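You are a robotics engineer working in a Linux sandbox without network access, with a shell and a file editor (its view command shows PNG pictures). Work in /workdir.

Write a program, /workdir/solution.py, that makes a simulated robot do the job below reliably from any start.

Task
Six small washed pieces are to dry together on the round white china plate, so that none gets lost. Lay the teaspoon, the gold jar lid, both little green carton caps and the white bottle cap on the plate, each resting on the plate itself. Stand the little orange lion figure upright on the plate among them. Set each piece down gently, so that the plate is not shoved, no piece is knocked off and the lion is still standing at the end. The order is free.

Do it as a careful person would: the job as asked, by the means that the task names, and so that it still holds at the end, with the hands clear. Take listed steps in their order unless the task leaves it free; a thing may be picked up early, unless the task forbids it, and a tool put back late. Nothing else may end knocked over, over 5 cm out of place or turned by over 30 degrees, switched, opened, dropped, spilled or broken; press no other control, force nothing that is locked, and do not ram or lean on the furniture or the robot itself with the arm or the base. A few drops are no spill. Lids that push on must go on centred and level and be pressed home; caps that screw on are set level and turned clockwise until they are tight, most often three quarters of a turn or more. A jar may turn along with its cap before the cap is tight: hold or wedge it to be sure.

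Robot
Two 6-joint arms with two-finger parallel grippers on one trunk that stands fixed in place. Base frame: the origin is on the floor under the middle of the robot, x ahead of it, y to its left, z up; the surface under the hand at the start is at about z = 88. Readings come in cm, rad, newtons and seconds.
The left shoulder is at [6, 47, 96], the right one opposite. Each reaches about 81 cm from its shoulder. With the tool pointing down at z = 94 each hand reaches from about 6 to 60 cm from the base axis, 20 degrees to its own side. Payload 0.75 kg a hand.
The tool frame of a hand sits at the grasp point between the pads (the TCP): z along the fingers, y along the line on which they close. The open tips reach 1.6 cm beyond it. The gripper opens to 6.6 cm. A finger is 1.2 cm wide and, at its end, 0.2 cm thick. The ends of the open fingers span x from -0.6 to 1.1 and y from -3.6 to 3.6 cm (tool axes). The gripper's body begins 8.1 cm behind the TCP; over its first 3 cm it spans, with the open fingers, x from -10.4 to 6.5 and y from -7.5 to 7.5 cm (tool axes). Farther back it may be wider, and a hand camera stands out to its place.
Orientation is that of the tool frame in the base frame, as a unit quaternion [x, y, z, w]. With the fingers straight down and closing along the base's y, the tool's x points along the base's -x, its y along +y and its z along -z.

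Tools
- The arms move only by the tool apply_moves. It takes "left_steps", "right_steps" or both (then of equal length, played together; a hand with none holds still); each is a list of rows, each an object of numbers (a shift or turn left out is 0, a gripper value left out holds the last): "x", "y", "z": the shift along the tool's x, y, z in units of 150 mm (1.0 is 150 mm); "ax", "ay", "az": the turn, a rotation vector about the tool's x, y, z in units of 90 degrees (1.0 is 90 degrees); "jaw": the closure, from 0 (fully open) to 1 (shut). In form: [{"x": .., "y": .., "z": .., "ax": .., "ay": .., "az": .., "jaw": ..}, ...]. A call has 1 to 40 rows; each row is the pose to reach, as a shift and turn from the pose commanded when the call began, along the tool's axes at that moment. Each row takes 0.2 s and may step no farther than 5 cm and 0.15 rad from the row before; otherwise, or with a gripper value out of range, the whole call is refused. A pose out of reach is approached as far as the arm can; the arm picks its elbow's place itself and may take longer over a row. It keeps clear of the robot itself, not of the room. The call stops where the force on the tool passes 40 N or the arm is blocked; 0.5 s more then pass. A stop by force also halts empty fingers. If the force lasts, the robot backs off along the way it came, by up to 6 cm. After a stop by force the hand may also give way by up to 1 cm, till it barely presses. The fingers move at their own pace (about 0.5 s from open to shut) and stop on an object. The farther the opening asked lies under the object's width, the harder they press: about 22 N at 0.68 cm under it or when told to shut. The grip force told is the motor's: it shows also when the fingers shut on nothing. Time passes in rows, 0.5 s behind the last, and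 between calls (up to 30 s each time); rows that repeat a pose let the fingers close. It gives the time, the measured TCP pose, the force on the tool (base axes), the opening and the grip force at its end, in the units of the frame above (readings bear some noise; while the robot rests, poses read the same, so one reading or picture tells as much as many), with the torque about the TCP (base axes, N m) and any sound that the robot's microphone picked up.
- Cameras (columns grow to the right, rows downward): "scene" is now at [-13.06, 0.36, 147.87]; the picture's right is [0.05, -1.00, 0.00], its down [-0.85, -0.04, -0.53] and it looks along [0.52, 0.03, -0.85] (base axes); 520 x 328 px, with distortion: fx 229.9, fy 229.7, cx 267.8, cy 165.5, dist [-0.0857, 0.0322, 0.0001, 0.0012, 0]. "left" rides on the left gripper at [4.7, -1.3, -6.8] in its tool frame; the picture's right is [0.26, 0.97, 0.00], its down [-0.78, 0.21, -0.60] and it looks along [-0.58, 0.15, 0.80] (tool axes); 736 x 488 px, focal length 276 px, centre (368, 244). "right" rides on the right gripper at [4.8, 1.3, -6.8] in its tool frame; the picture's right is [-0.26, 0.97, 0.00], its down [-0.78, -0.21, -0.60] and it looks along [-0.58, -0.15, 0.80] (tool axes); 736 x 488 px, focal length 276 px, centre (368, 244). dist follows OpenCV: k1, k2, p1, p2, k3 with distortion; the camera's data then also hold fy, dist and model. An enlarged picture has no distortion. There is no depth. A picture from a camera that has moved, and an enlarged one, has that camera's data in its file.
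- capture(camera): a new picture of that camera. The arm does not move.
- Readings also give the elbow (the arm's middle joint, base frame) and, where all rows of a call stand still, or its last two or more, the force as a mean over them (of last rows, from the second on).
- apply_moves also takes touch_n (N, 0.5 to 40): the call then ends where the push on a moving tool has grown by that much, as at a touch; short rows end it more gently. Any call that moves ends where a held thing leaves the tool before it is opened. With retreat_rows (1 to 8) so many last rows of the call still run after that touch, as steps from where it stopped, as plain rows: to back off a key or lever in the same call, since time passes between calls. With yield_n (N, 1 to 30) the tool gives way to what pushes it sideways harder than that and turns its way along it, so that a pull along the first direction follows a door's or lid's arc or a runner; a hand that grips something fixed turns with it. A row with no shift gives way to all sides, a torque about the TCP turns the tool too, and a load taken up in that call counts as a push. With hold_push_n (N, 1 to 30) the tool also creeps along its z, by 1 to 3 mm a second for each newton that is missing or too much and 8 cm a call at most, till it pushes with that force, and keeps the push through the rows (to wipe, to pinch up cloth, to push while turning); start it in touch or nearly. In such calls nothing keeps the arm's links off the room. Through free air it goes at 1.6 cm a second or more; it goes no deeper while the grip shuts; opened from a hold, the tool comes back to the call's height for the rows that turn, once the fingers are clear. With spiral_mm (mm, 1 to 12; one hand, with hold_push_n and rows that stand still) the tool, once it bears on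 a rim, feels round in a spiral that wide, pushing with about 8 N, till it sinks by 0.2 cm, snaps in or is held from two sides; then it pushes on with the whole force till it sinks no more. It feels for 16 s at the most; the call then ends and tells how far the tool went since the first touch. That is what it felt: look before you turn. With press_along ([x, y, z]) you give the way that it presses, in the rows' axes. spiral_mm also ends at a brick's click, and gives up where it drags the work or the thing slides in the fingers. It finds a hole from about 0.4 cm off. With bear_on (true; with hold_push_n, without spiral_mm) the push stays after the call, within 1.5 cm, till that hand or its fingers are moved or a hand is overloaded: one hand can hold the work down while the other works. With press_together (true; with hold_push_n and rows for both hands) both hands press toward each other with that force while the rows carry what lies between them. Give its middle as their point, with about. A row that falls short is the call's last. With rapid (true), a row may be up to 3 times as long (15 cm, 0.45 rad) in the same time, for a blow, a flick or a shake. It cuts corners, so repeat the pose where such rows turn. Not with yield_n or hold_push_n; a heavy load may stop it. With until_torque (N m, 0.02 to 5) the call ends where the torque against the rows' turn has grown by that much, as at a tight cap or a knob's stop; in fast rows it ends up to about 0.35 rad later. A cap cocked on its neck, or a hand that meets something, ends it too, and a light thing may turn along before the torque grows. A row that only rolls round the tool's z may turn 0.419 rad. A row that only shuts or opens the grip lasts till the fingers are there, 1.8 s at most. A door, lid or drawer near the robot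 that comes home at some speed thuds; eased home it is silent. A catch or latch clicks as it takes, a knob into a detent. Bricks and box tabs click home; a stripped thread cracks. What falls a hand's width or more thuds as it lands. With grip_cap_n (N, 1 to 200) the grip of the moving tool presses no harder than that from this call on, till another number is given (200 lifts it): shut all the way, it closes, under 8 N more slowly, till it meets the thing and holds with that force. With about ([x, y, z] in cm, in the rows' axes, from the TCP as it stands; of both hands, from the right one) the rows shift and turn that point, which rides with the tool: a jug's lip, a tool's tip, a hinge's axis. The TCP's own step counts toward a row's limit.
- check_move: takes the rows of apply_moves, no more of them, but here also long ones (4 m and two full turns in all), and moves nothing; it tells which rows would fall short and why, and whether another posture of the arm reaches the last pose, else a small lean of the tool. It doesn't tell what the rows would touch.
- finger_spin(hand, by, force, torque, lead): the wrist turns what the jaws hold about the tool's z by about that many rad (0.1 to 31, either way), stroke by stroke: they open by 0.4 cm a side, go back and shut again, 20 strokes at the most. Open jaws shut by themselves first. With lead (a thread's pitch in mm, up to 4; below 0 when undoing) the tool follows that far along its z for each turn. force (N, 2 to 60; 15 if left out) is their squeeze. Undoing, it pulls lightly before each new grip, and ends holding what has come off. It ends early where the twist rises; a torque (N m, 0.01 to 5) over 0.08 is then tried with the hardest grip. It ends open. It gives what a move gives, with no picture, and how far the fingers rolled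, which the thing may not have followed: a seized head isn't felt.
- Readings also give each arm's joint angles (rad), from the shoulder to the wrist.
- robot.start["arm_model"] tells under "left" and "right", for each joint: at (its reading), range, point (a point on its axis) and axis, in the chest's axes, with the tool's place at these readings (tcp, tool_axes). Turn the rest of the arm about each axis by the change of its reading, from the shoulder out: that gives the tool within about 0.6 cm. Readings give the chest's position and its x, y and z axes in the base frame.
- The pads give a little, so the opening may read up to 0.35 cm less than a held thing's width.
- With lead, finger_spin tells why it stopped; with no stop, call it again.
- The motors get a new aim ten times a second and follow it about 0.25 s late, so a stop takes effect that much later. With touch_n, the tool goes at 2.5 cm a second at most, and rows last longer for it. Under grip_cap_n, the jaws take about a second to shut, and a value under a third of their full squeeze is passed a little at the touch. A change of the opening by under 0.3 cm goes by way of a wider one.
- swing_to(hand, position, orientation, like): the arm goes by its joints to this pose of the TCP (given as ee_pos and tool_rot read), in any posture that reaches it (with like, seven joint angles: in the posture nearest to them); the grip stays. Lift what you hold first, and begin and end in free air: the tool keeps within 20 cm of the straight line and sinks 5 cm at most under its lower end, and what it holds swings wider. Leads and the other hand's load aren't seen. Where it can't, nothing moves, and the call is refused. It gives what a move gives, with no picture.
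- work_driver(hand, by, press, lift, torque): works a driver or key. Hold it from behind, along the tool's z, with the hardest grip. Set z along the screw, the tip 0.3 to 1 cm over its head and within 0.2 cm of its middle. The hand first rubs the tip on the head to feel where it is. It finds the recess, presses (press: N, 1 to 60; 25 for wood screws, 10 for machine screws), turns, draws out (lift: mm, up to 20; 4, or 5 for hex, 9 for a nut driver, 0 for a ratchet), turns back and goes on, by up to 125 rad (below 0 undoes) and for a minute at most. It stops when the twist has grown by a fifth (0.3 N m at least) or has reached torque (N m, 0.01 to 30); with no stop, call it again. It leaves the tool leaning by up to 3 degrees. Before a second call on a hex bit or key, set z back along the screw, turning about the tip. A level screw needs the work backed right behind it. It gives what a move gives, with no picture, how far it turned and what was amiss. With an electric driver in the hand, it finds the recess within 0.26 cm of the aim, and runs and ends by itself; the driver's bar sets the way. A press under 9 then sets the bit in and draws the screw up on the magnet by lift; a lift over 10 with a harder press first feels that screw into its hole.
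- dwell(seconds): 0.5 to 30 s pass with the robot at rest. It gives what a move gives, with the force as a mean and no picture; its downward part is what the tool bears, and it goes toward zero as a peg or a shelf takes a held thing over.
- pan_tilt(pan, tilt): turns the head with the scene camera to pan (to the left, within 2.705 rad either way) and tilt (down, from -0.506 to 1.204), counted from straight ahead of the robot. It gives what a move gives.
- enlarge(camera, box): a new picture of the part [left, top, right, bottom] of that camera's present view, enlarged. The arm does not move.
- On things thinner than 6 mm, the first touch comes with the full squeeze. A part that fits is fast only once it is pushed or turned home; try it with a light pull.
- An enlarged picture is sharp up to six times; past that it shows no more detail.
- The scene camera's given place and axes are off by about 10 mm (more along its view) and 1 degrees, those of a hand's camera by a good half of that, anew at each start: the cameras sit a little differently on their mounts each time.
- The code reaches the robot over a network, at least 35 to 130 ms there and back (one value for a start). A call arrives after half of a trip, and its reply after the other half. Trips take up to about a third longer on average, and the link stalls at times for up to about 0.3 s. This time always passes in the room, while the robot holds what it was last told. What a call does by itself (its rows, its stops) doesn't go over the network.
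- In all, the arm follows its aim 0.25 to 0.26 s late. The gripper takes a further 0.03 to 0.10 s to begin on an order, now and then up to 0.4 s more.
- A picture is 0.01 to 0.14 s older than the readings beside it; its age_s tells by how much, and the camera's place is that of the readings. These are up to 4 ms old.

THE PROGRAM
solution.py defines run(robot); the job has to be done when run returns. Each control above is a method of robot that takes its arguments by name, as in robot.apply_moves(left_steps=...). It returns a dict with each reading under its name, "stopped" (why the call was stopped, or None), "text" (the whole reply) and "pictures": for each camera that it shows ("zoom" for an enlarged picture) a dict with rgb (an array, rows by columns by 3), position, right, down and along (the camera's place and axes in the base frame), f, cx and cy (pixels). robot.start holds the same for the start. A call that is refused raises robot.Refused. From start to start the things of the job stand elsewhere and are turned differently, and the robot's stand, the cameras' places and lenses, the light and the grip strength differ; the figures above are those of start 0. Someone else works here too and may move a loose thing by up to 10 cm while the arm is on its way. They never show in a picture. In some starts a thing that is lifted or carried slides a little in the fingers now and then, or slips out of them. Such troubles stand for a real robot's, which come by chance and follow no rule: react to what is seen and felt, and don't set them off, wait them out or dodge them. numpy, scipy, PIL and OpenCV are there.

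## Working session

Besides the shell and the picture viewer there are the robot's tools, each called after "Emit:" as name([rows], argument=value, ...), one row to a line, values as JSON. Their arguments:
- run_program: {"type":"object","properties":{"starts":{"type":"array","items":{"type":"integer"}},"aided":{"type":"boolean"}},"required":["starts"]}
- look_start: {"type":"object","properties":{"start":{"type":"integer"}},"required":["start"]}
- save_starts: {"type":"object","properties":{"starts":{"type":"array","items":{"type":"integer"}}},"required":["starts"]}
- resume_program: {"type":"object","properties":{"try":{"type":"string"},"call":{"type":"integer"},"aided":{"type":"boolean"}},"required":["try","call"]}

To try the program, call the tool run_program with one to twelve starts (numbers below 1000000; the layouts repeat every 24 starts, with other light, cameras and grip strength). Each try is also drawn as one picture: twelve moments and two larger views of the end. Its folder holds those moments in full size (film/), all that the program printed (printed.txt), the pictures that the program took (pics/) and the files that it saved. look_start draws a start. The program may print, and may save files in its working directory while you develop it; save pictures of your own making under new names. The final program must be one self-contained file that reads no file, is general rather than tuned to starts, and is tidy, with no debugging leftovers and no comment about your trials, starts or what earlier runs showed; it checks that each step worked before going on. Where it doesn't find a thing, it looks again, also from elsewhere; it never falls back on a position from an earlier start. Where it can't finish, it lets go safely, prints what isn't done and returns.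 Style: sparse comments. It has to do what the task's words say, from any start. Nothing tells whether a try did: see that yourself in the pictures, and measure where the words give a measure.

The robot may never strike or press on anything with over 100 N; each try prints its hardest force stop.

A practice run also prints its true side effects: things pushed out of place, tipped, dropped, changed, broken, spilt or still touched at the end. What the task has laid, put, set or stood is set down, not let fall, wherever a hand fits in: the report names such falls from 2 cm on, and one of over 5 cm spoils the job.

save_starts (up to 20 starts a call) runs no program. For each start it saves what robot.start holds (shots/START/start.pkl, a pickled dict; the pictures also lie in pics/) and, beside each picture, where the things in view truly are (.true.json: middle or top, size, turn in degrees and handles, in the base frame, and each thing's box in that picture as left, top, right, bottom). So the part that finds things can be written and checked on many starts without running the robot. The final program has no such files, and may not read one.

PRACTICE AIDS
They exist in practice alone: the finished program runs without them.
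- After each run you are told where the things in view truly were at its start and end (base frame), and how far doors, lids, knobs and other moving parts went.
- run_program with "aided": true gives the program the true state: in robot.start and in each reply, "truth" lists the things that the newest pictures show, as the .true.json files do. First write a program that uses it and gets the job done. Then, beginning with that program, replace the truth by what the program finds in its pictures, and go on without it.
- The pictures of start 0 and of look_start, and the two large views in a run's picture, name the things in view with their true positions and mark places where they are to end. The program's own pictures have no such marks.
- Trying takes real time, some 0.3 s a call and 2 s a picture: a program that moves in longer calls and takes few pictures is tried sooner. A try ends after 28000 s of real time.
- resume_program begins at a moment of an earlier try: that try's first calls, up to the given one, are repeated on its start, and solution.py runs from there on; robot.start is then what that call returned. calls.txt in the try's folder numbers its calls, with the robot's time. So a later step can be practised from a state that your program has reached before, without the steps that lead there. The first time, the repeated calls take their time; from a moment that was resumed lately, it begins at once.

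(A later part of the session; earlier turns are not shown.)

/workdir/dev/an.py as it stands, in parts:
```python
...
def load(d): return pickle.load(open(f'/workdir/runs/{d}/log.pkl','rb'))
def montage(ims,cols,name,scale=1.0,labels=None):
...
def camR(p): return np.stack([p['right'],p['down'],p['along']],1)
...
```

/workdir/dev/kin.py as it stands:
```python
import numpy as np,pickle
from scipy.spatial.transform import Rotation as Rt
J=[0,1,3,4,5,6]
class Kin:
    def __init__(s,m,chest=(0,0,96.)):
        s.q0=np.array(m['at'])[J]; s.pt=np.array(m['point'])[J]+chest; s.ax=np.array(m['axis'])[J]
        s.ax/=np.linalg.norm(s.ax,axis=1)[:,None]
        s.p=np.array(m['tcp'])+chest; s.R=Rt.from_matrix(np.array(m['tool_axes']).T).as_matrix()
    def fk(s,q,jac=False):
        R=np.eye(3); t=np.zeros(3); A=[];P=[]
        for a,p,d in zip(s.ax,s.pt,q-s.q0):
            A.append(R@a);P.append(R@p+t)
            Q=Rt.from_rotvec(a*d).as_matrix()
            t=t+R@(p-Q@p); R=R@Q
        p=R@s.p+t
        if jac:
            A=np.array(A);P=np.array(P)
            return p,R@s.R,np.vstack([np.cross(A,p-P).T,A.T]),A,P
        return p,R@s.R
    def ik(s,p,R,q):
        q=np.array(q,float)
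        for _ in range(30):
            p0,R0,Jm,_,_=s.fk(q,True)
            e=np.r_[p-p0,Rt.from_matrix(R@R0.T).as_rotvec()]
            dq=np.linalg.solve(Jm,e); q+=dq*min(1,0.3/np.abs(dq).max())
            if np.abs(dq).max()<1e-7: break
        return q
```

```bash
cd /workdir; cat dev/ex3.py; cat dev/pnp.py; cat dev/glob1.py
```

```text
def box_for(pic,pts,pad=0):
    uv=project(pic,np.array(pts,float)); c=(uv.min(0)+uv.max(0))/2; h=(uv.max(0)-uv.min(0))/2+pad
    H,W=pic['rgb'].shape[:2]
    w=max(h[0],h[1]*W/H); hh=w*H/W
    return [max(0,c[0]-w),max(0,c[1]-hh),min(W,c[0]+w),min(H,c[1]+hh)]
def run(robot):
    e=Ex(robot)
    robot.pan_tilt(pan=0.0,tilt=0.8)
    park={'left':([25,40,113],tool(-0.35)),'right':([25,-42,113],tool(0.25))}
    for h in park: e.swing(h,*park[h])
    sc=e.snap('scene','left','scene'); T=sc['truth']
    e.snap('over','left','scene',box_for(sc['pic'],[[30,45,88],[30,-42,88],[70,45,116],[70,-42,116],[20,0,88]]))
    for y in (29,0,-27):
        e.snap('tile','left','scene',box_for(sc['pic'],[[21,y-20,88],[21,y+20,88],[70,y-20,91],[70,y+20,91]]))
    get=lambda n:[t for t in T if t['name']==n]
    plate=np.array(get('side plate')[0]['centre'])
    lids=sorted(get('lid'),key=lambda t:(t['size'][0],t['centre'][1]))
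    for h,sg in(('left',1),('right',-1)):
        sh=np.array([6,47.*sg])
        def rad(p): return math.atan2(p[1]-sh[1],p[0]-sh[0])
        def view(tag,aim,dh,lean,z,back,box=None):
            hd=rad(aim)+dh
            p=np.r_[aim[:2]-back*np.array([math.cos(hd),math.sin(hd)]),z]
            R=tool(hd,lean); w=p-20*R[:,2]
            d=np.linalg.norm(w-np.r_[sh,96])
            if d>56: p[:2]-=(w[:2]-sh)/np.linalg.norm(w[:2]-sh)*(d-56)*1.2
            e.go(h,p,R,hold=2); x=e.snap(tag,h)
            if box is not None:
                u,v=project(x['pic'],box[0]); e.snap(tag+' zoom',h,h,[max(0,u-box[1]),max(0,v-box[1]*.663),min(736,u+box[1]),min(488,v+box[1]*.663)])
        g=np.array(lids[1 if sg>0 else 0]['centre']); mid=(g+plate)/2
        for aim,dh,ln,z,b in((g,0,0,107,2),(mid,.9*sg,0,104,3),(mid,-.9*sg,0,104,3),(mid,-1.1*sg,.5,102,9),(mid,0,.55,102,9),(plate,0,.55,98,5),(mid,1.1*sg,.5,102,9),(g,0,0,98,0)):
            view('pose',aim,dh,ln,z,b)
        if sg>0:
            c=np.array(get('washing-up liquid cap')[0]['centre'])
            for ln in (0,.5): view('pose',c,0,ln,96,1+2*ln)
            view('pose',g,0,.5,96,2)
            c=np.array(get('lion straw topper')[0]['centre']); e.go(h,e.cmd[h][0]+[0,0,3])
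            for dh,ln in((0,0),(-1.3,.6),(0,.7),(1.3,.6)): view('lion',c,dh,ln,98,4*ln,(c,100))
        else:
            c=np.array(lids[2]['centre'])
            for ln in (0,.5): view('pose',c,0,ln,96,1+2*ln)
            c=np.array(get('teaspoon')[0]['centre']); e.go(h,e.cmd[h][0]+[0,0,3])
            for dh,ln in((0,0),(-1.3,.6),(0,.7),(1.3,.6)): view('spoon',c,dh,ln,98,8*ln)
        e.go(h,e.cmd[h][0]+[0,0,6]); e.go(h,*park[h])
    e.save()
from an import *
from scipy import ndimage as ndi
def fingers(rgb):
    m=(cv2.GaussianBlur(rgb,(0,0),1).max(2)<48).astype(np.uint8)
    m=cv2.morphologyEx(m,cv2.MORPH_OPEN,np.ones((5,5)))
    return cv2.dilate(m,np.ones((9,9)))>0
def kind(t):
    if t['name']=='side plate': return 'plate'
    if t['name'].startswith('washing'): return 'white'
    if t['name']=='lid': return 'gold' if t['size'][0]>5 else 'green'
def sil(M,R,C,p):
    d=(M-C)@R
    if d[:,2].min()<2: return None
    uv=d[:,:2]/d[:,2:]*p['f']+[p['cx'],p['cy']]
    idx=cv2.convexHull(uv.astype(np.float32),returnPoints=False).ravel()
    a=uv[idx]; b=np.roll(a,-1,0); X=(M[idx]+np.roll(M[idx],-1,0))/2
    t=b-a; n=np.stack([t[:,1],-t[:,0]],1); n/=np.linalg.norm(n,axis=1)[:,None]+1e-9
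    mid=(a+b)/2
    if ((mid-mid.mean(0))*n).sum()<0: n=-n
    dd=(X-C)@R
    return X,dd[:,:2]/dd[:,2:]*p['f']+[p['cx'],p['cy']],n
def pnp(e,init=None,draw=False):
    p=e['pic']; rgb=p['rgb']; C0=np.array(p['position']); R0=Rt.from_matrix(camR(p)).as_matrix()
    F=fingers(rgb); H,W=F.shape
    f=cv2.GaussianBlur(rgb.astype(np.float32),(0,0),0.7); r,g,b=f[...,0],f[...,1],f[...,2]
    ch={'green':(g-np.maximum(r,b))/(g+10),'gold':(np.minimum(r,g)-b)/(r+10),'plate':np.log(f.mean(2)+10)}
    ch['white']=ch['plate']
    objs=[(kind(t),model(t)) for t in e['truth'] if kind(t)]
    def pose(x): return Rt.from_rotvec(x[:3]).as_matrix()@R0,C0+x[3:]
    def score(x):
        R,C=pose(x); s=0
        for k,M in objs:
            o=sil(M,R,C,p)
            if o is None: continue
            X,uv,n=o
            w=np.linalg.norm(uv-np.roll(uv,1,0),axis=1)
            a=uv-2.5*n; bb=uv+2.5*n
            ok=(uv[:,0]>4)&(uv[:,0]<W-4)&(uv[:,1]>4)&(uv[:,1]<H-4)
            ok[ok]&=~F[uv[ok,1].astype(int),uv[ok,0].astype(int)]
            if ok.sum()==0: continue
            g_=lambda q: ch[k][q[ok,1].astype(int),q[ok,0].astype(int)]
            s+=(np.clip(g_(a)-g_(bb),-.1,.25)*w[ok]).sum()
        return s
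    if init is None:
        best=(-1e9,None)
        for a in np.arange(-8,8.1,1.):
          for b_ in np.arange(-8,8.1,1.):
            x=np.r_[R0@np.radians([a,b_,0]),0,0,0]; s=score(x)
            if s>best[0]: best=(s,x)
        x=best[1]
    else: x=init
    for it,span in enumerate((14,10,7,4,3,3)):
        R,C=pose(x); XS=[];E=[];N=[];K=[]
        for k,M in objs:
            o=sil(M,R,C,p)
            if o is None: continue
            X,uv,n=o
            s=np.arange(-span,span+.1,0.5)
            q=uv[:,None]+s[None,:,None]*n[:,None]-0.5
            ok=(q[...,0].min(1)>1)&(q[...,0].max(1)<W-2)&(q[...,1].min(1)>1)&(q[...,1].max(1)<H-2)
            v=ndi.map_coordinates(ch[k],[q[...,1],q[...,0]],order=1)
            ok&=~(ndi.map_coordinates(F.astype(np.uint8),[q[...,1],q[...,0]],order=0).any(1))
            gr=v[:,:-2]-v[:,2:]; j=gr.argmax(1); ok&=(gr.max(1)>0.02)&(j>0)&(j<gr.shape[1]-1)
            if ok.sum()<8: continue
            i=np.nonzero(ok)[0]; j=j[i]
            a,b_,c=gr[i,j-1],gr[i,j],gr[i,j+1]
            d=s[j+1]+0.5*0.5*(a-c)/(a-2*b_+c-1e-9)
            XS.append(X[i]);E.append(uv[i]+d[:,None]*n[i]);N.append(n[i]);K.append(k)
        if len(XS)<3: return None
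        XS,E,N=map(np.vstack,(XS,E,N))
        def res(x):
            R,C=pose(x); d=(XS-C)@R
            return np.r_[((d[:,:2]/d[:,2:]*p['f']+[p['cx'],p['cy']]-E)*N).sum(1),x[3:]*0.1]
        r=least_squares(res,x,loss='soft_l1' if it<3 else 'cauchy',f_scale=0.7); x=r.x
    cov=np.linalg.inv(r.jac.T@r.jac)
    out=dict(dR=Rt.from_rotvec(x[:3]).as_matrix(),C=C0+x[3:],med=np.median(np.abs(r.fun)),K=K,sd=np.sqrt(np.diag(cov)),x=x)
    if draw:
        im=rgb.copy(); R,C=pose(x)
        for k,M in objs:
            o=sil(M,R,C,p)
            if o is not None: cv2.polylines(im,[np.round((o[1]-.5)*8).astype(np.int32)],True,(255,0,0),1,cv2.LINE_AA,3)
        out['im']=im
    return out
from pnp import *
from kin import *
class View:
    def __init__(s,e,K):
        s.e=e; p=s.p=e['pic']; h=e['h']; rgb=p['rgb']
        s.C0=np.array(p['position']); s.R0=Rt.from_matrix(camR(p)).as_matrix()
        s.F=fingers(rgb).astype(np.uint8)
        f=cv2.GaussianBlur(rgb.astype(np.float32),(0,0),0.6); r,g,b=f[...,0],f[...,1],f[...,2]
        s.ch={'green':(2*g-r-b)/150,'gold':(r+g-2*b)/200,'plate':f.mean(2)/150}
        s.ch['white']=s.ch['plate']
        s.objs=[(kind(t),np.array(t['centre'][:2])) for t in e['truth'] if kind(t)]
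        s.q=np.array(e['read'][h+'_joint angles'])[J]
        _,_,_,s.A,s.P=K.fk(s.q,True)
        s.qc=K.ik(*e['cmd'],s.q)
    def pose(s,dq,m):
        R=s.R0@Rt.from_rotvec(m[:3]).as_matrix(); C=s.C0+s.R0@m[3:]
        for a,p,d in list(zip(s.A,s.P,dq))[::-1]:
            Q=Rt.from_rotvec(a*d).as_matrix(); R=Q@R; C=p+Q@(C-p)
        return R,C
    def edges(s,R,C,span):
        p=s.p; H,W=s.F.shape; out=[]
        for io,(k,c) in enumerate(s.objs):
            M=MODEL[k]+np.r_[c,88]
            o=sil(M,R,C,p)
            if o is None: continue
            X,uv,n=o
            t=np.arange(-span,span+.1,0.5)
            q=uv[:,None]+t[None,:,None]*n[:,None]-0.5
            ok=(q[...,0].min(1)>1)&(q[...,0].max(1)<W-2)&(q[...,1].min(1)>1)&(q[...,1].max(1)<H-2)
            v=ndi.map_coordinates(s.ch[k],[q[...,1],q[...,0]],order=1)
            ok&=~(ndi.map_coordinates(s.F,[q[...,1],q[...,0]],order=0).any(1))
            gr=v[:,:-2]-v[:,2:]; j=gr.argmax(1); ok&=(gr.max(1)>0.03)&(j>0)&(j<gr.shape[1]-1)
            if ok.sum()<8: continue
            i=np.nonzero(ok)[0]; j=j[i]
            a,b_,c_=gr[i,j-1],gr[i,j],gr[i,j+1]
            d=t[j+1]+0.5*0.5*(a-c_)/(a-2*b_+c_-1e-9)
            out.append((k,c,X[i],uv[i]+d[:,None]*n[i],n[i]))
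        s.E=out
    def res(s,R,C,adj=None,f=1.0):
        o=[]
        for k,c,X,E,N in s.E:
            if adj is not None:
                X=X.copy(); a=adj[k]; d=X[:,:2]-c; X[:,:2]+=d/np.linalg.norm(d,axis=1)[:,None]*a[0]; X[:,2]+=a[1]*(X[:,2]>88.5)
                if k=='plate': X[:,:2]+=adj['pc']
            d=(X-C)@R
            o.append(((d[:,:2]/d[:,2:]*s.p['f']*f+[s.p['cx'],s.p['cy']]-E)*N).sum(1))
        return np.concatenate(o) if o else np.zeros(0)
a_=np.linspace(0,2*np.pi,60,endpoint=False)
def rev(prof): return np.vstack([np.stack([r*np.cos(a_),r*np.sin(a_),0*a_+z],1) for r,z in prof])
MODEL={'plate':rev([(9.92,1.92),(5,0)]),'green':rev([(1.35,0),(1.35,0.95),(1.2,1.1)]),'gold':rev([(3.05,0),(3.05,1.25),(2.9,1.4)]),'white':rev([(1.7,0),(1.7,1.7),(1.6,1.8)])}
def fit(run,s,h,mode,verbose=True):
    st=pickle.load(open(f'/workdir/shots/{s}/start.pkl','rb')); K=Kin(st['arm_model'][h])
    V=[View(e,K) for e in load(run) if e['tag']=='pose' and e['h']==h]
    X=[o['x'] for ss,hh,_,o,_ in pickle.load(open('/workdir/dev/pnp1.pkl','rb')) if ss==s and hh==h]
    x0=np.median(X,0)
    for v in V: v.edges(Rt.from_rotvec(x0[:3]).as_matrix()@v.R0,v.C0+x0[3:],10)
    def un(x):
        adj={k:x[12+2*i:14+2*i] for i,k in enumerate(MODEL)}; adj['pc']=x[20:22]
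        return adj
    def pose(v,x):
        dq=x[:6].copy()
        if 'play' in mode: dq+=x[23:29]*np.tanh((v.q-v.qc-[0,.022,.008,0,0,0])/[.002,.01,.005,.002,.003,.003])
        if 'gain' in mode: dq+=x[29:35]*(v.q-[.85,.2,1.4,0,1.4,0])
        return v.pose(dq,x[6:12])
    def res(x):
        adj=un(x)
        return np.concatenate([v.res(*pose(v,x),adj,1+x[22]) for v in V]+[x[:6]/.05,x[6:9]/.01,x[9:12]/.4,x[12:22]/.05,x[22:23]/.003,x[23:]/.02])
    x=np.zeros(35)
    for span in (8,5,3,3,None):
        r=least_squares(res,x,loss='cauchy',f_scale=0.7,x_scale='jac',max_nfev=12); x=r.x
        if span:
            for v in V: v.edges(*pose(v,x),span)
    print(s,h,mode,'dq',np.degrees(x[:6]),'mount',np.degrees(x[6:9]),x[9:12],'f%.4f'%x[22],'med %.2f'%np.median(abs(r.fun)))
    print('    adj',x[12:22],'play',np.degrees(x[23:29]),'gain',np.degrees(x[29:35]))
    print('    ',np.array([np.median(abs(v.res(*pose(v,x),un(x),1+x[22]))) for v in V]))
    return V,x,pose,un
if __name__=='__main__':
    for s in range(3):
        for h in('left','right'):
            for mode in(sys.argv[1:]):
                fit(f'005_start{s}',s,h,mode)
```

View /workdir/start0/pics/000_scene.png

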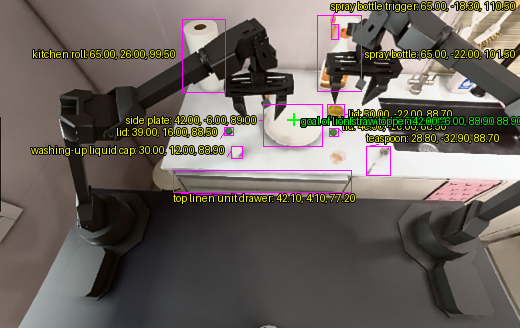

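```bash
cd /workdir/dev; cat > t1.py <<'E'
from an import *
L=load('007_start7')
for i,e in enumerate(L): print(i,e['tag'],e['h'],e['pic']['rgb'].shape,[k for k in e['pic'] if k!='rgb'] if i<2 else '')
for t in L[0]['truth']: print(t)
montage([e['pic']['rgb'] for e in L if e['tag'] in('over','tile')],2,'m1.png')
montage([e['pic']['rgb'] for s in (7,12) for e in load(f'007_start{s}') if e['tag']=='lion zoom'],4,'m2.png',0.6)
E
python t1.py
```

```text
0 scene left (328, 520, 3) ['position', 'right', 'down', 'along', 'f', 'cx', 'cy', 'fy', 'dist', 'model', 'age_s']
1 over left (327, 520, 3) ['position', 'right', 'down', 'along', 'f', 'cx', 'cy', 'age_s']
2 tile left (327, 520, 3) 
3 tile left (327, 520, 3) 
4 tile left (327, 520, 3) 
5 pose left (488, 736, 3) 
6 pose left (488, 736, 3) 
7 pose left (488, 736, 3) 
8 pose left (488, 736, 3) 
9 pose left (488, 736, 3) 
10 pose left (488, 736, 3) 
11 pose left (488, 736, 3) 
12 pose left (488, 736, 3) 
13 pose left (488, 736, 3) 
14 pose left (488, 736, 3) 
15 pose left (488, 736, 3) 
16 lion left (488, 736, 3) 
17 lion zoom left (488, 736, 3) 
18 lion left (488, 736, 3) 
19 lion zoom left (488, 736, 3) 
20 lion left (488, 736, 3) 
21 lion zoom left (488, 736, 3) 
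22 lion left (488, 736, 3) 
23 lion zoom left (488, 736, 3) 
24 pose right (488, 736, 3) 
25 pose right (488, 736, 3) 
26 pose right (488, 736, 3) 
27 pose right (488, 736, 3) 
28 pose right (488, 736, 3) 
29 pose right (488, 736, 3) 
30 pose right (488, 736, 3) 
31 pose right (488, 736, 3) 
32 pose right (488, 736, 3) 
33 pose right (488, 736, 3) 
34 spoon right (488, 736, 3) 
35 spoon right (488, 736, 3) 
36 spoon right (488, 736, 3) 
37 spoon right (488, 736, 3) 
{'name': 'teaspoon', 'centre': [33.9, -30.6, 88.7], 'size': [14.0, 2.9, 1.4], 'yaw': 20.0, 'tilt': 0, 'foot_top_z': [88.0, 89.4], 'handles': [[32.1, -31.3, 88.7]]}
{'name': 'side plate', 'centre': [49.9, 0.7, 89.0], 'size': [20.0, 19.7, 2.0], 'yaw': 14.0, 'tilt': 0, 'foot_top_z': [88.0, 90.0]}
{'name': 'lid', 'centre': [50.0, -22.0, 88.7], 'size': [6.1, 6.1, 1.4], 'yaw': -90.0, 'tilt': 0, 'foot_top_z': [88.0, 89.4]}
{'name': 'lid', 'centre': [39.0, 16.0, 88.5], 'size': [2.7, 2.7, 1.1], 'yaw': -90.0, 'tilt': 0, 'foot_top_z': [88.0, 89.1]}
{'name': 'lid', 'centre': [40.0, -20.0, 88.5], 'size': [2.7, 2.7, 1.1], 'yaw': -90.0, 'tilt': 0, 'foot_top_z': [88.0, 89.1]}
{'name': 'washing-up liquid cap', 'centre': [30.0, 12.0, 88.9], 'size': [3.4, 3.4, 1.8], 'yaw': -90.0, 'tilt': 0, 'foot_top_z': [88.0, 89.8]}
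{'name': 'lion straw topper', 'centre': [38.6, 22.3, 90.0], 'size': [3.4, 3.3, 4.0], 'yaw': 29.0, 'tilt': 0, 'foot_top_z': [88.0, 92.0]}
{'name': 'heater temperature dial', 'centre': [44.8, -46.5, 143.0], 'handles': [[44.5, -46.5, 143.0]], 'moves': 'turns', 'axis': [1.0, 0.0, 0.0], 'pivot': [45.8, -46.5, 143.0], 'now': 0.0, 'shut_open': [-45.0, 45.0]}
{'name': 'kitchen roll', 'centre': [65.0, 26.0, 99.5], 'size': [11.2, 11.2, 23.0], 'yaw': -90.0, 'tilt': 0, 'foot_top_z': [88.0, 111.0]}
{'name': 'pure water lever', 'centre': [64.0, -52.7, 93.0], 'handles': [[64.0, -52.5, 96.0]], 'moves': 'turns', 'axis': [0.0, -1.0, 0.0], 'pivot': [64.0, -56.6, 92.7], 'now': 0.0, 'shut_open': [0.0, 80.0]}
```

View /workdir/m1.png

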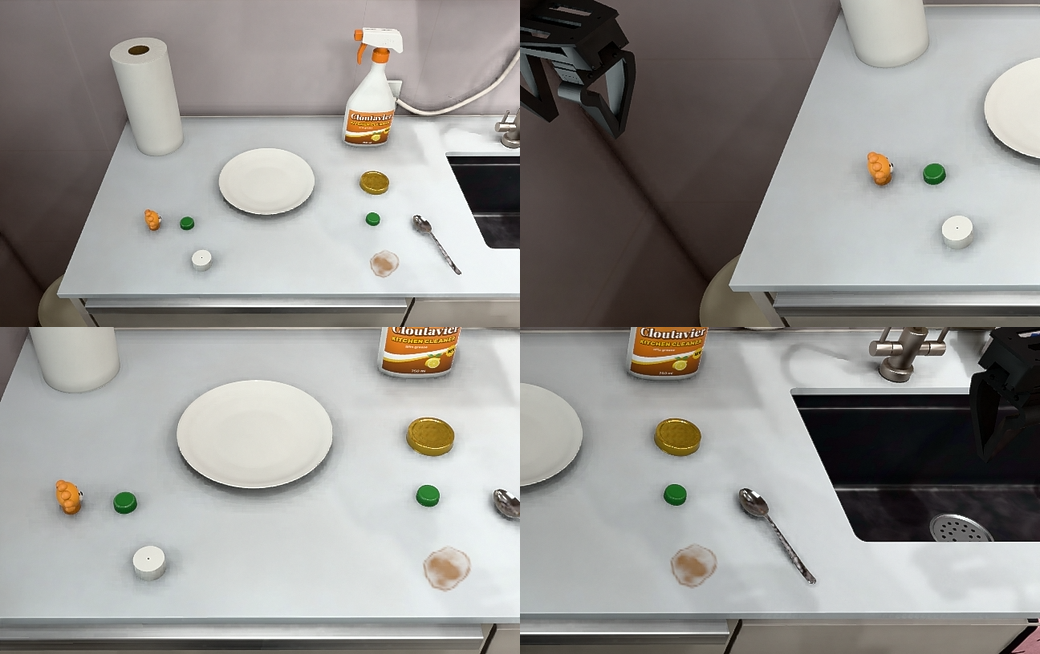

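View /workdir/m2.png

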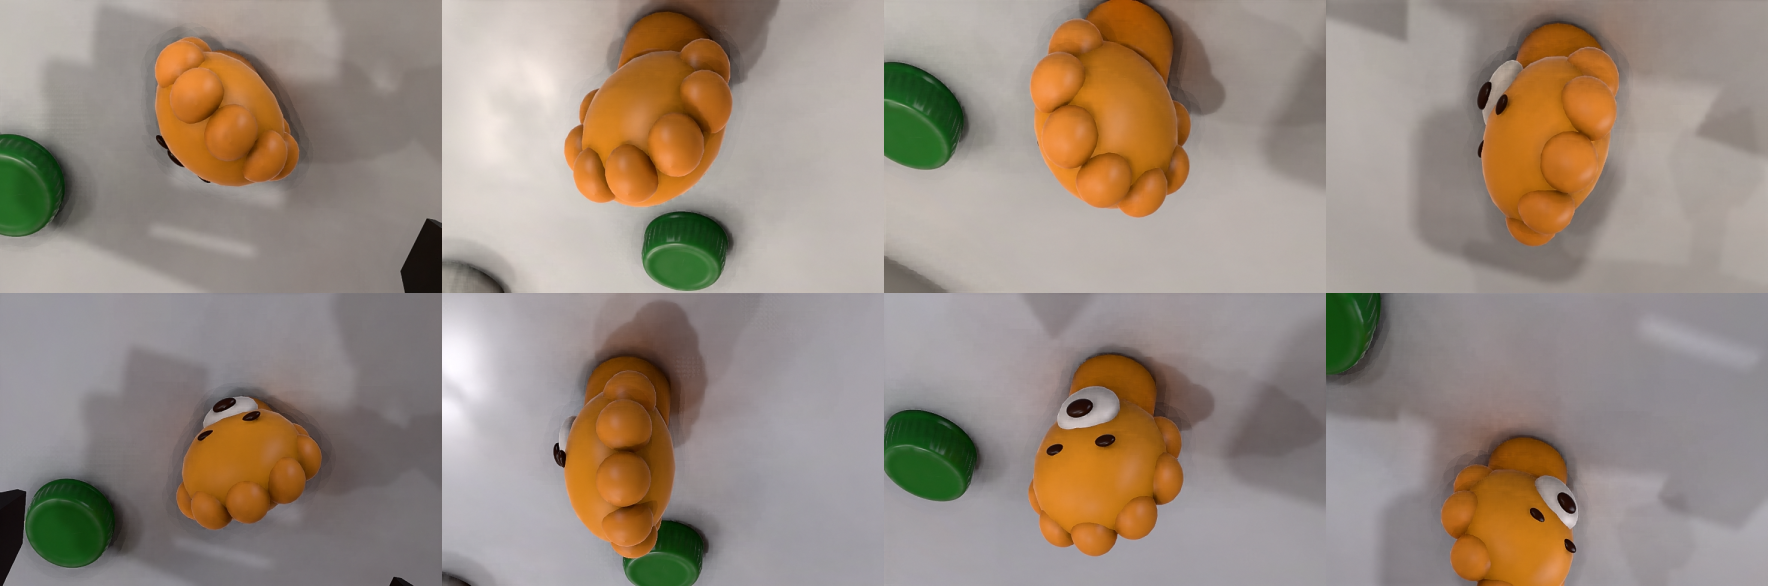

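```bash
cd /workdir/dev; cat > t1.py <<'E'
from an import *
from kin import *
np.set_printoptions(precision=3)
for s in (7,9,12,19):
  L=load(f'007_start{s}'); st=pickle.load(open(f'/workdir/shots/{s}/start.pkl','rb'))
  if s==7: print({k:v for k,v in L[5]['pic'].items() if k!='rgb'}); print(L[5]['read']); print(st['arm_model']['left'])
  for h in('left','right'):
    K=Kin(st['arm_model'][h]); A=[];B=[];B2=[];dR=[];dR2=[];A2=[]
    for e in L:
        if e['h']==h and e['tag'] in('pose','lion','spoon'):
            r=e['read']; p=np.array(r[h+'_ee_pos']); R=Rt.from_quat(r[h+'_tool_rot']).as_matrix()
            p2,R2=K.fk(np.array(r[h+'_joint angles'])[J])
            C=np.array(e['pic']['position']); Rc=Rt.from_matrix(camR(e['pic'])).as_matrix()
            A.append(np.hstack([R,np.eye(3)]));B.append(C-p);A2.append(np.hstack([R2,np.eye(3)]));B2.append(C-p2)
            dR.append(R.T@Rc);dR2.append(R2.T@Rc)
    for A_,B_,d in((A,B,dR),(A2,B2,dR2)):
        A_=np.vstack(A_);B_=np.hstack(B_); x=np.linalg.lstsq(A_,B_,rcond=None)[0]
        m=Rt.from_matrix(d).mean(); sd=(m.inv()*Rt.from_matrix(d)).as_rotvec().std(0)*1e3
        print(s,h,x,'sd',(A_@x-B_).reshape(-1,3).std(0),'rot',m.as_rotvec(),sd)
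E
python t1.py
```

```text
{'position': array([ 33.34,  19.89, 113.33]), 'right': array([0.473, 0.881, 0.007]), 'down': array([ 0.714, -0.388,  0.583]), 'along': array([ 0.517, -0.271, -0.812]), 'f': 275.6, 'cx': 368.0, 'cy': 244.0, 'age_s': 0.018}
{'stopped': None, 'text': "time_s: 7.4\nleft_ee_pos: [37.53, 17.58, 106.38]\nleft_tool_rot: [0.366, 0.93, 0.004, -0.008]\nleft_ft_force: [-13.7, 14.6, -10.2]\nleft_mean force: [-13.32, 12.53, -9.72]\nleft_wrist_torque: [-0.25, -0.31, 0.0]\nleft_finger_gap: 6.58\nleft_grasp_force: 0.1\nleft_joint angles: [0.752, 0.267, 0.0, 1.204, -0.002, 1.688, 0.0]\nleft_elbow: [15.81, 37.75, 123.35]\nright_ee_pos: [25.32, -41.85, 112.6]\nright_tool_rot: [-0.123, 0.992, -0.001, -0.008]\nright_ft_force: [8.4, 4.2, 5.5]\nright_mean force: [8.18, 3.82, 5.7]\nright_wrist_torque: [0.02, -0.22, -0.06]\nright_finger_gap: 6.6\nright_grasp_force: 0.1\nright_joint angles: [0.262, -0.489, 0.0, 1.813, 0.0, 1.833, 0.016]\nright_elbow: [-2.44, -48.96, 125.42]\nleft joints allow a turn about the tool's z of: [2.967, -2.967]\nchest position: [-0.01, 0.01, 95.99]\nchest axes: [[1.0, 0.0, 0.0], [0.0, 1.0, 0.0], [0.0, 0.0, 1.0]]\nhead pan, tilt: [0.0, 0.799]", 'time_s': 7.4, 'left_ee_pos': [37.53, 17.58, 106.38], 'left_tool_rot': [0.366, 0.93, 0.004, -0.008], 'left_ft_force': [-13.7, 14.6, -10.2], 'left_mean force': [-13.32, 12.53, -9.72], 'left_wrist_torque': [-0.25, -0.31, 0.0], 'left_finger_gap': 6.58, 'left_grasp_force': 0.1, 'left_joint angles': [0.752, 0.267, 0.0, 1.204, -0.002, 1.688, 0.0], 'left_elbow': [15.81, 37.75, 123.35], 'right_ee_pos': [25.32, -41.85, 112.6], 'right_tool_rot': [-0.123, 0.992, -0.001, -0.008], 'right_ft_force': [8.4, 4.2, 5.5], 'right_mean force': [8.18, 3.82, 5.7], 'right_wrist_torque': [0.02, -0.22, -0.06], 'right_finger_gap':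 6.6, 'right_grasp_force': 0.1, 'right_joint angles': [0.262, -0.489, 0.0, 1.813, 0.0, 1.833, 0.016], 'right_elbow': [-2.44, -48.96, 125.42], "left joints allow a turn about the tool's z of": [2.967, -2.967], 'chest position': [-0.01, 0.01, 95.99], 'chest axes': [[1.0, 0.0, 0.0], [0.0, 1.0, 0.0], [0.0, 0.0, 1.0]], 'head pan, tilt': [0.0, 0.799]}
{'at': [1.04441, 0.19321, 0.0, 1.28613, 0.00209, 1.67499, 1.04283], 'range': [[-3.05433, 3.05433], [-1.81514, 1.22173], [0.0, 0.0], [0.03491, 3.10669], [-3.05433, 3.05433], [-1.8326, 2.19911], [-3.05433, 3.05433]], 'point': [[6.0, 47.0, -4.8], [6.0, 47.0, 0.0], [6.0, 47.0, 0.0], [11.83, 36.96, 28.3], [21.84, 19.74, 30.12], [26.84, 11.13, 31.03], [26.75, 11.24, 20.56]], 'axis': [[0.0, 0.0, -1.0], [0.8647, 0.5024, 0.0], [0.0, 0.0, 0.0], [0.8647, 0.5024, 0.0], [-0.5003, 0.8611, -0.0912], [0.8647, 0.5022, -0.002], [0.0082, -0.0101, 0.9999]], 'slides': [False, False, False, False, False, False, False], 'tcp': [26.68, 11.33, 11.06], 'tool_axes': [[-1.0, 0.0009, 0.0074], [0.001, 0.9999, 0.0101], [-0.0074, 0.0101, -0.9999]]}
7 left [ 4.741 -1.257 -6.808  0.059  0.107  0.051] sd [0.015 0.014 0.021] rot [-0.544 -0.418  1.265] [0.983 1.227 0.827]
7 left [ 4.76  -1.232 -6.8    0.058  0.086  0.073] sd [0.021 0.023 0.034] rot [-0.544 -0.418  1.265] [1.169 0.648 0.789]
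7 right [ 4.748  1.259 -6.819 -0.04  -0.072  0.061] sd [0.015 0.011 0.015] rot [-0.449 -0.582  1.76 ] [0.986 0.577 1.029]
7 right [ 4.739  1.262 -6.817 -0.036 -0.059  0.051] sd [0.018 0.024 0.034] rot [-0.449 -0.583  1.759] [1.125 0.683 0.901]
9 left [ 4.739 -1.25  -6.81  -0.101 -0.047  0.035] sd [0.015 0.017 0.017] rot [-0.544 -0.419  1.264] [1.308 0.925 1.123]
9 left [ 4.732 -1.25  -6.84  -0.099 -0.048 -0.006] sd [0.019 0.017 0.025] rot [-0.544 -0.419  1.264] [1.141 0.791 1.019]
9 right [ 4.749  1.263 -6.799  0.06   0.035  0.073] sd [0.02  0.013 0.013] rot [-0.447 -0.582  1.759] [1.269 0.895 0.929]
9 right [ 4.758  1.269 -6.774  0.065  0.036  0.109] sd [0.025 0.022 0.022] rot [-0.448 -0.582  1.758] [0.987 0.897 0.953]
12 left [ 4.531 -1.199 -6.461 -0.046 -0.092  0.07 ] sd [0.013 0.014 0.018] rot [-0.545 -0.419  1.264] [0.961 0.996 0.967]
12 left [ 4.536 -1.191 -6.441 -0.041 -0.103  0.094] sd [0.022 0.027 0.026] rot [-0.545 -0.419  1.263] [1.134 0.538 1.173]
12 right [ 4.753  1.254 -6.787  0.019  0.061  0.081] sd [0.013 0.013 0.012] rot [-0.448 -0.583  1.758] [0.608 1.097 0.742]
12 right [ 4.773  1.258 -6.757  0.035  0.067  0.118] sd [0.015 0.017 0.028] rot [-0.448 -0.583  1.758] [1.048 0.812 0.583]
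19 left [ 4.751 -1.248 -6.791 -0.107  0.011  0.07 ] sd [0.016 0.017 0.016] rot [-0.543 -0.418  1.265] [0.94  1.394 1.098]
19 left [ 4.748 -1.237 -6.8   -0.129  0.002  0.061] sd [0.024 0.014 0.032] rot [-0.542 -0.418  1.265] [1.351 0.951 1.054]
19 right [ 4.738  1.265 -6.797  0.068 -0.015  0.079] sd [0.016 0.014 0.017] rot [-0.449 -0.581  1.761] [1.372 1.264 0.923]
19 right [ 4.741  1.266 -6.786  0.06  -0.007  0.077] sd [0.023 0.016 0.031] rot [-0.449 -0.581  1.761] [1.385 1.454 0.923]
```

```bash
cd /workdir/dev; cat > t1.py <<'E'
from an import *
L=load('007_start7')
g=lambda im:(255*(im/255.)**0.6).astype(np.uint8)
montage([g(L[i]['pic']['rgb']) for i in (10,13,31,34)],2,'m1.png')
E
python t1.py
```

```text
(no output)
```

View /workdir/m1.png

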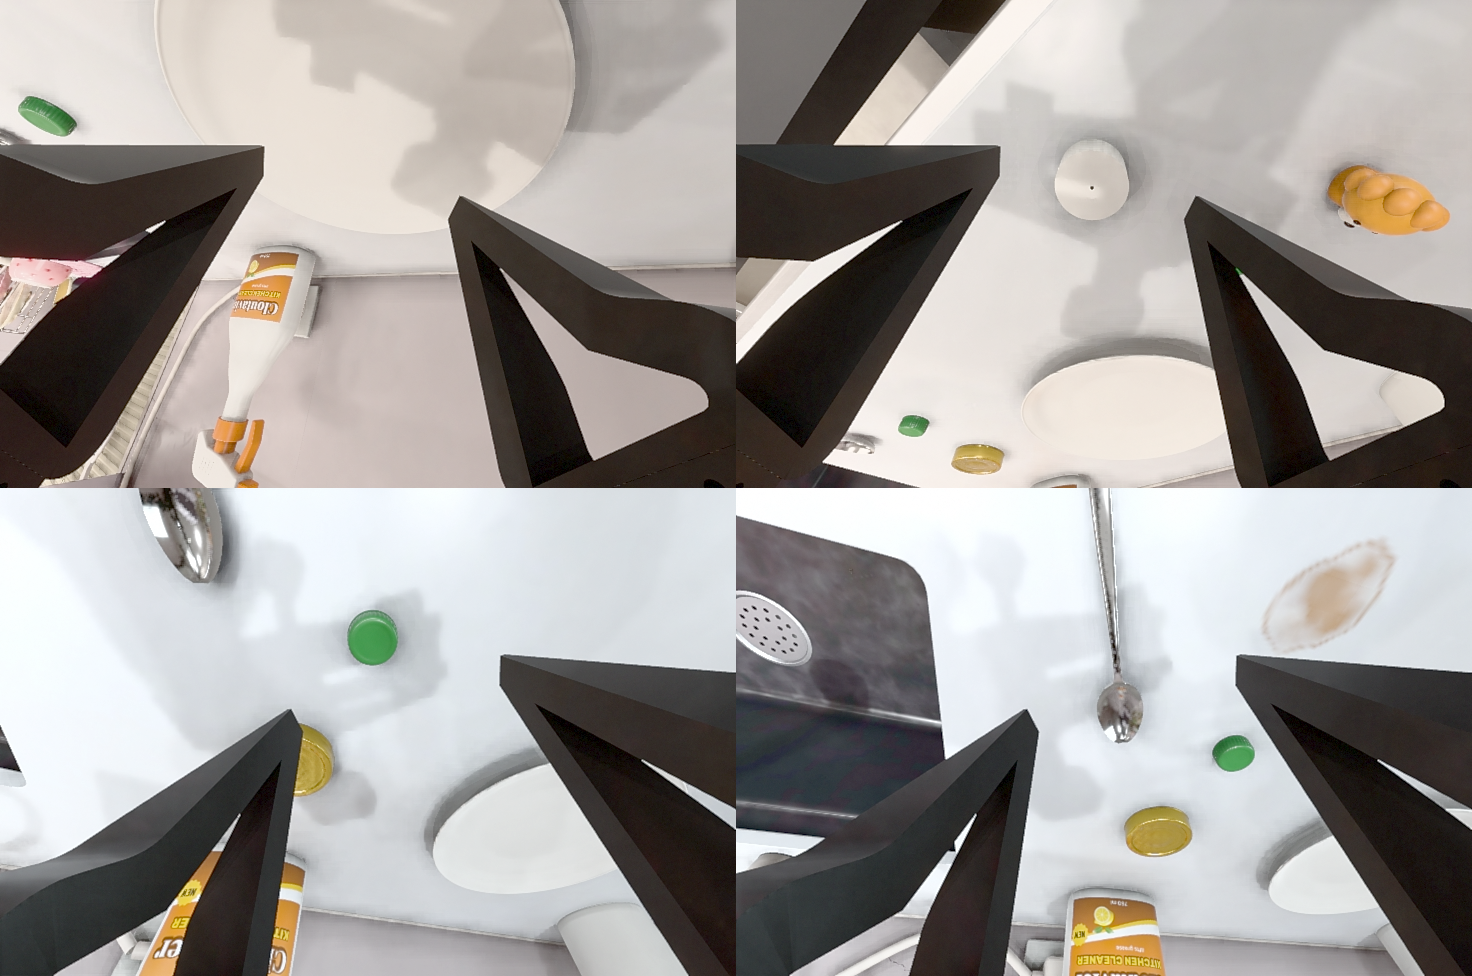

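```bash
cd /workdir/dev; cat > lay.py <<'E'
import json,glob,numpy as np
for s in range(24):
    T={}
    for f in glob.glob(f'/workdir/shots/{s}/pics/*.true.json'):
        d=json.load(open(f)); d=d if isinstance(d,list) else d.get('things',d)
        for t in d: T[(t['name'],round(t['centre'][1]))]=t
    o=f'{s:2d}'
    for n in('side plate','lion straw topper','teaspoon','gold','kitchen roll'):
        c=[t for k,t in T.items() if k[0]==n or (n=='gold' and k[0]=='lid' and t['size'][0]>5)]
        if not c: o+=' | '+n[:4]+' ?'; continue
        t=c[0]; x,y=t['centre'][:2]
        o+=f" | {n[:4]} {x:.0f},{y:.0f}"
        if n in('side plate','lion straw topper'): o+=f" L{np.hypot(x-6,y-47):.0f}"
        if n in('side plate','teaspoon','gold'): o+=f" R{np.hypot(x-6,y+47):.0f}"
        if n in('teaspoon','lion straw topper'): o+=f" y{t['yaw']:.0f}"
    print(o)
E
python lay.py
```

```text
 0 | side 42,-6 L64 R55 | lion 57,4 L67 y34 | teas 29,-33 R27 y-41 | gold 50,-22 R51 | kitc 65,26
 1 | side 41,1 L58 R59 | lion 59,11 L64 y-115 | teas 29,-22 R34 y-99 | gold 50,-17 R53 | kitc 65,31
 2 | side 45,-6 L66 R56 | lion 57,14 L61 y-25 | teas 42,-29 R40 y9 | gold 55,-22 R55 | kitc ?
 3 | side 49,9 L57 R70 | lion 51,40 L46 y82 | teas 31,-18 R38 y110 | gold 50,-12 R56 | kitc 65,36
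 4 | side 32,2 L52 R56 | lion 58,22 L58 y-163 | teas 32,-23 R36 y-110 | gold 50,-17 R53 | kitc 65,31
 5 | side 47,0 L62 R62 | lion 51,24 L50 y7 | teas 35,-22 R39 y-2 | gold 50,-17 R53 | kitc 65,31
 6 | side 51,-2 L66 R63 | lion 45,21 L47 y156 | teas 42,-32 R39 y93 | gold 50,-22 R51 | kitc 65,26
 7 | side 50,1 L64 R65 | lion 39,22 L41 y29 | teas 34,-31 R32 y20 | gold 50,-22 R51 | kitc 65,26
 8 | side 47,5 L59 R67 | lion 49,30 L46 y-122 | teas 36,-29 R35 y116 | gold 50,-17 R53 | kitc 65,31
 9 | side 41,5 L54 R63 | lion 37,35 L34 y-29 | teas 39,-21 R42 y158 | gold 50,-12 R56 | kitc 65,36
10 | side 55,2 L66 R69 | lion 52,22 L52 y99 | teas 36,-16 R43 y-73 | gold 55,-17 R57 | kitc ?
11 | side 55,10 L61 R75 | lion 45,38 L41 y134 | teas 37,-23 R39 y-36 | gold 50,-12 R56 | kitc 65,36
12 | side 47,0 L62 R63 | lion 38,27 L38 y-85 | teas 33,-25 R35 y53 | gold 50,-17 R53 | kitc 65,31
13 | side 54,3 L65 R69 | lion 36,10 L47 y-24 | teas 42,-34 R38 y-1 | gold 50,-22 R51 | kitc 65,26
14 | side 42,5 L55 R64 | lion 52,25 L51 y-38 | teas 33,-23 R36 y-156 | gold 50,-12 R56 | kitc 65,36
15 | side 38,1 L56 R58 | lion 47,25 L46 y-53 | teas 28,-29 R28 y97 | gold 50,-17 R53 | kitc 65,31
16 | side 36,3 L53 R58 | lion 59,11 L64 y-20 | teas 27,-27 R29 y-96 | gold 50,-17 R53 | kitc 65,31
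17 | side 50,-6 L69 R60 | lion 58,8 L64 y54 | teas 41,-34 R38 y74 | gold 50,-22 R51 | kitc 65,26
18 | side 43,4 L57 R63 | lion 60,14 L63 y-61 | teas 32,-23 R35 y-116 | gold 50,-17 R53 | kitc 65,31
19 | side 45,4 L58 R64 | lion 36,26 L37 y-108 | teas 31,-26 R33 y42 | gold 50,-17 R53 | kitc 65,31
20 | side 40,0 L58 R58 | lion 54,27 L52 y101 | teas 37,-24 R38 y-124 | gold 50,-17 R53 | kitc 65,31
21 | side 45,7 L56 R66 | lion 59,17 L61 y-94 | teas 32,-29 R31 y-50 | gold 50,-17 R53 | kitc 65,31
22 | side 45,-4 L64 R58 | lion 56,27 L54 y66 | teas 30,-25 R32 y-55 | gold 50,-22 R51 | kitc 65,26
23 | side 47,6 L58 R67 | lion 62,19 L63 y-107 | teas 39,-25 R39 y-34 | gold 50,-17 R53 | kitc 65,31
```

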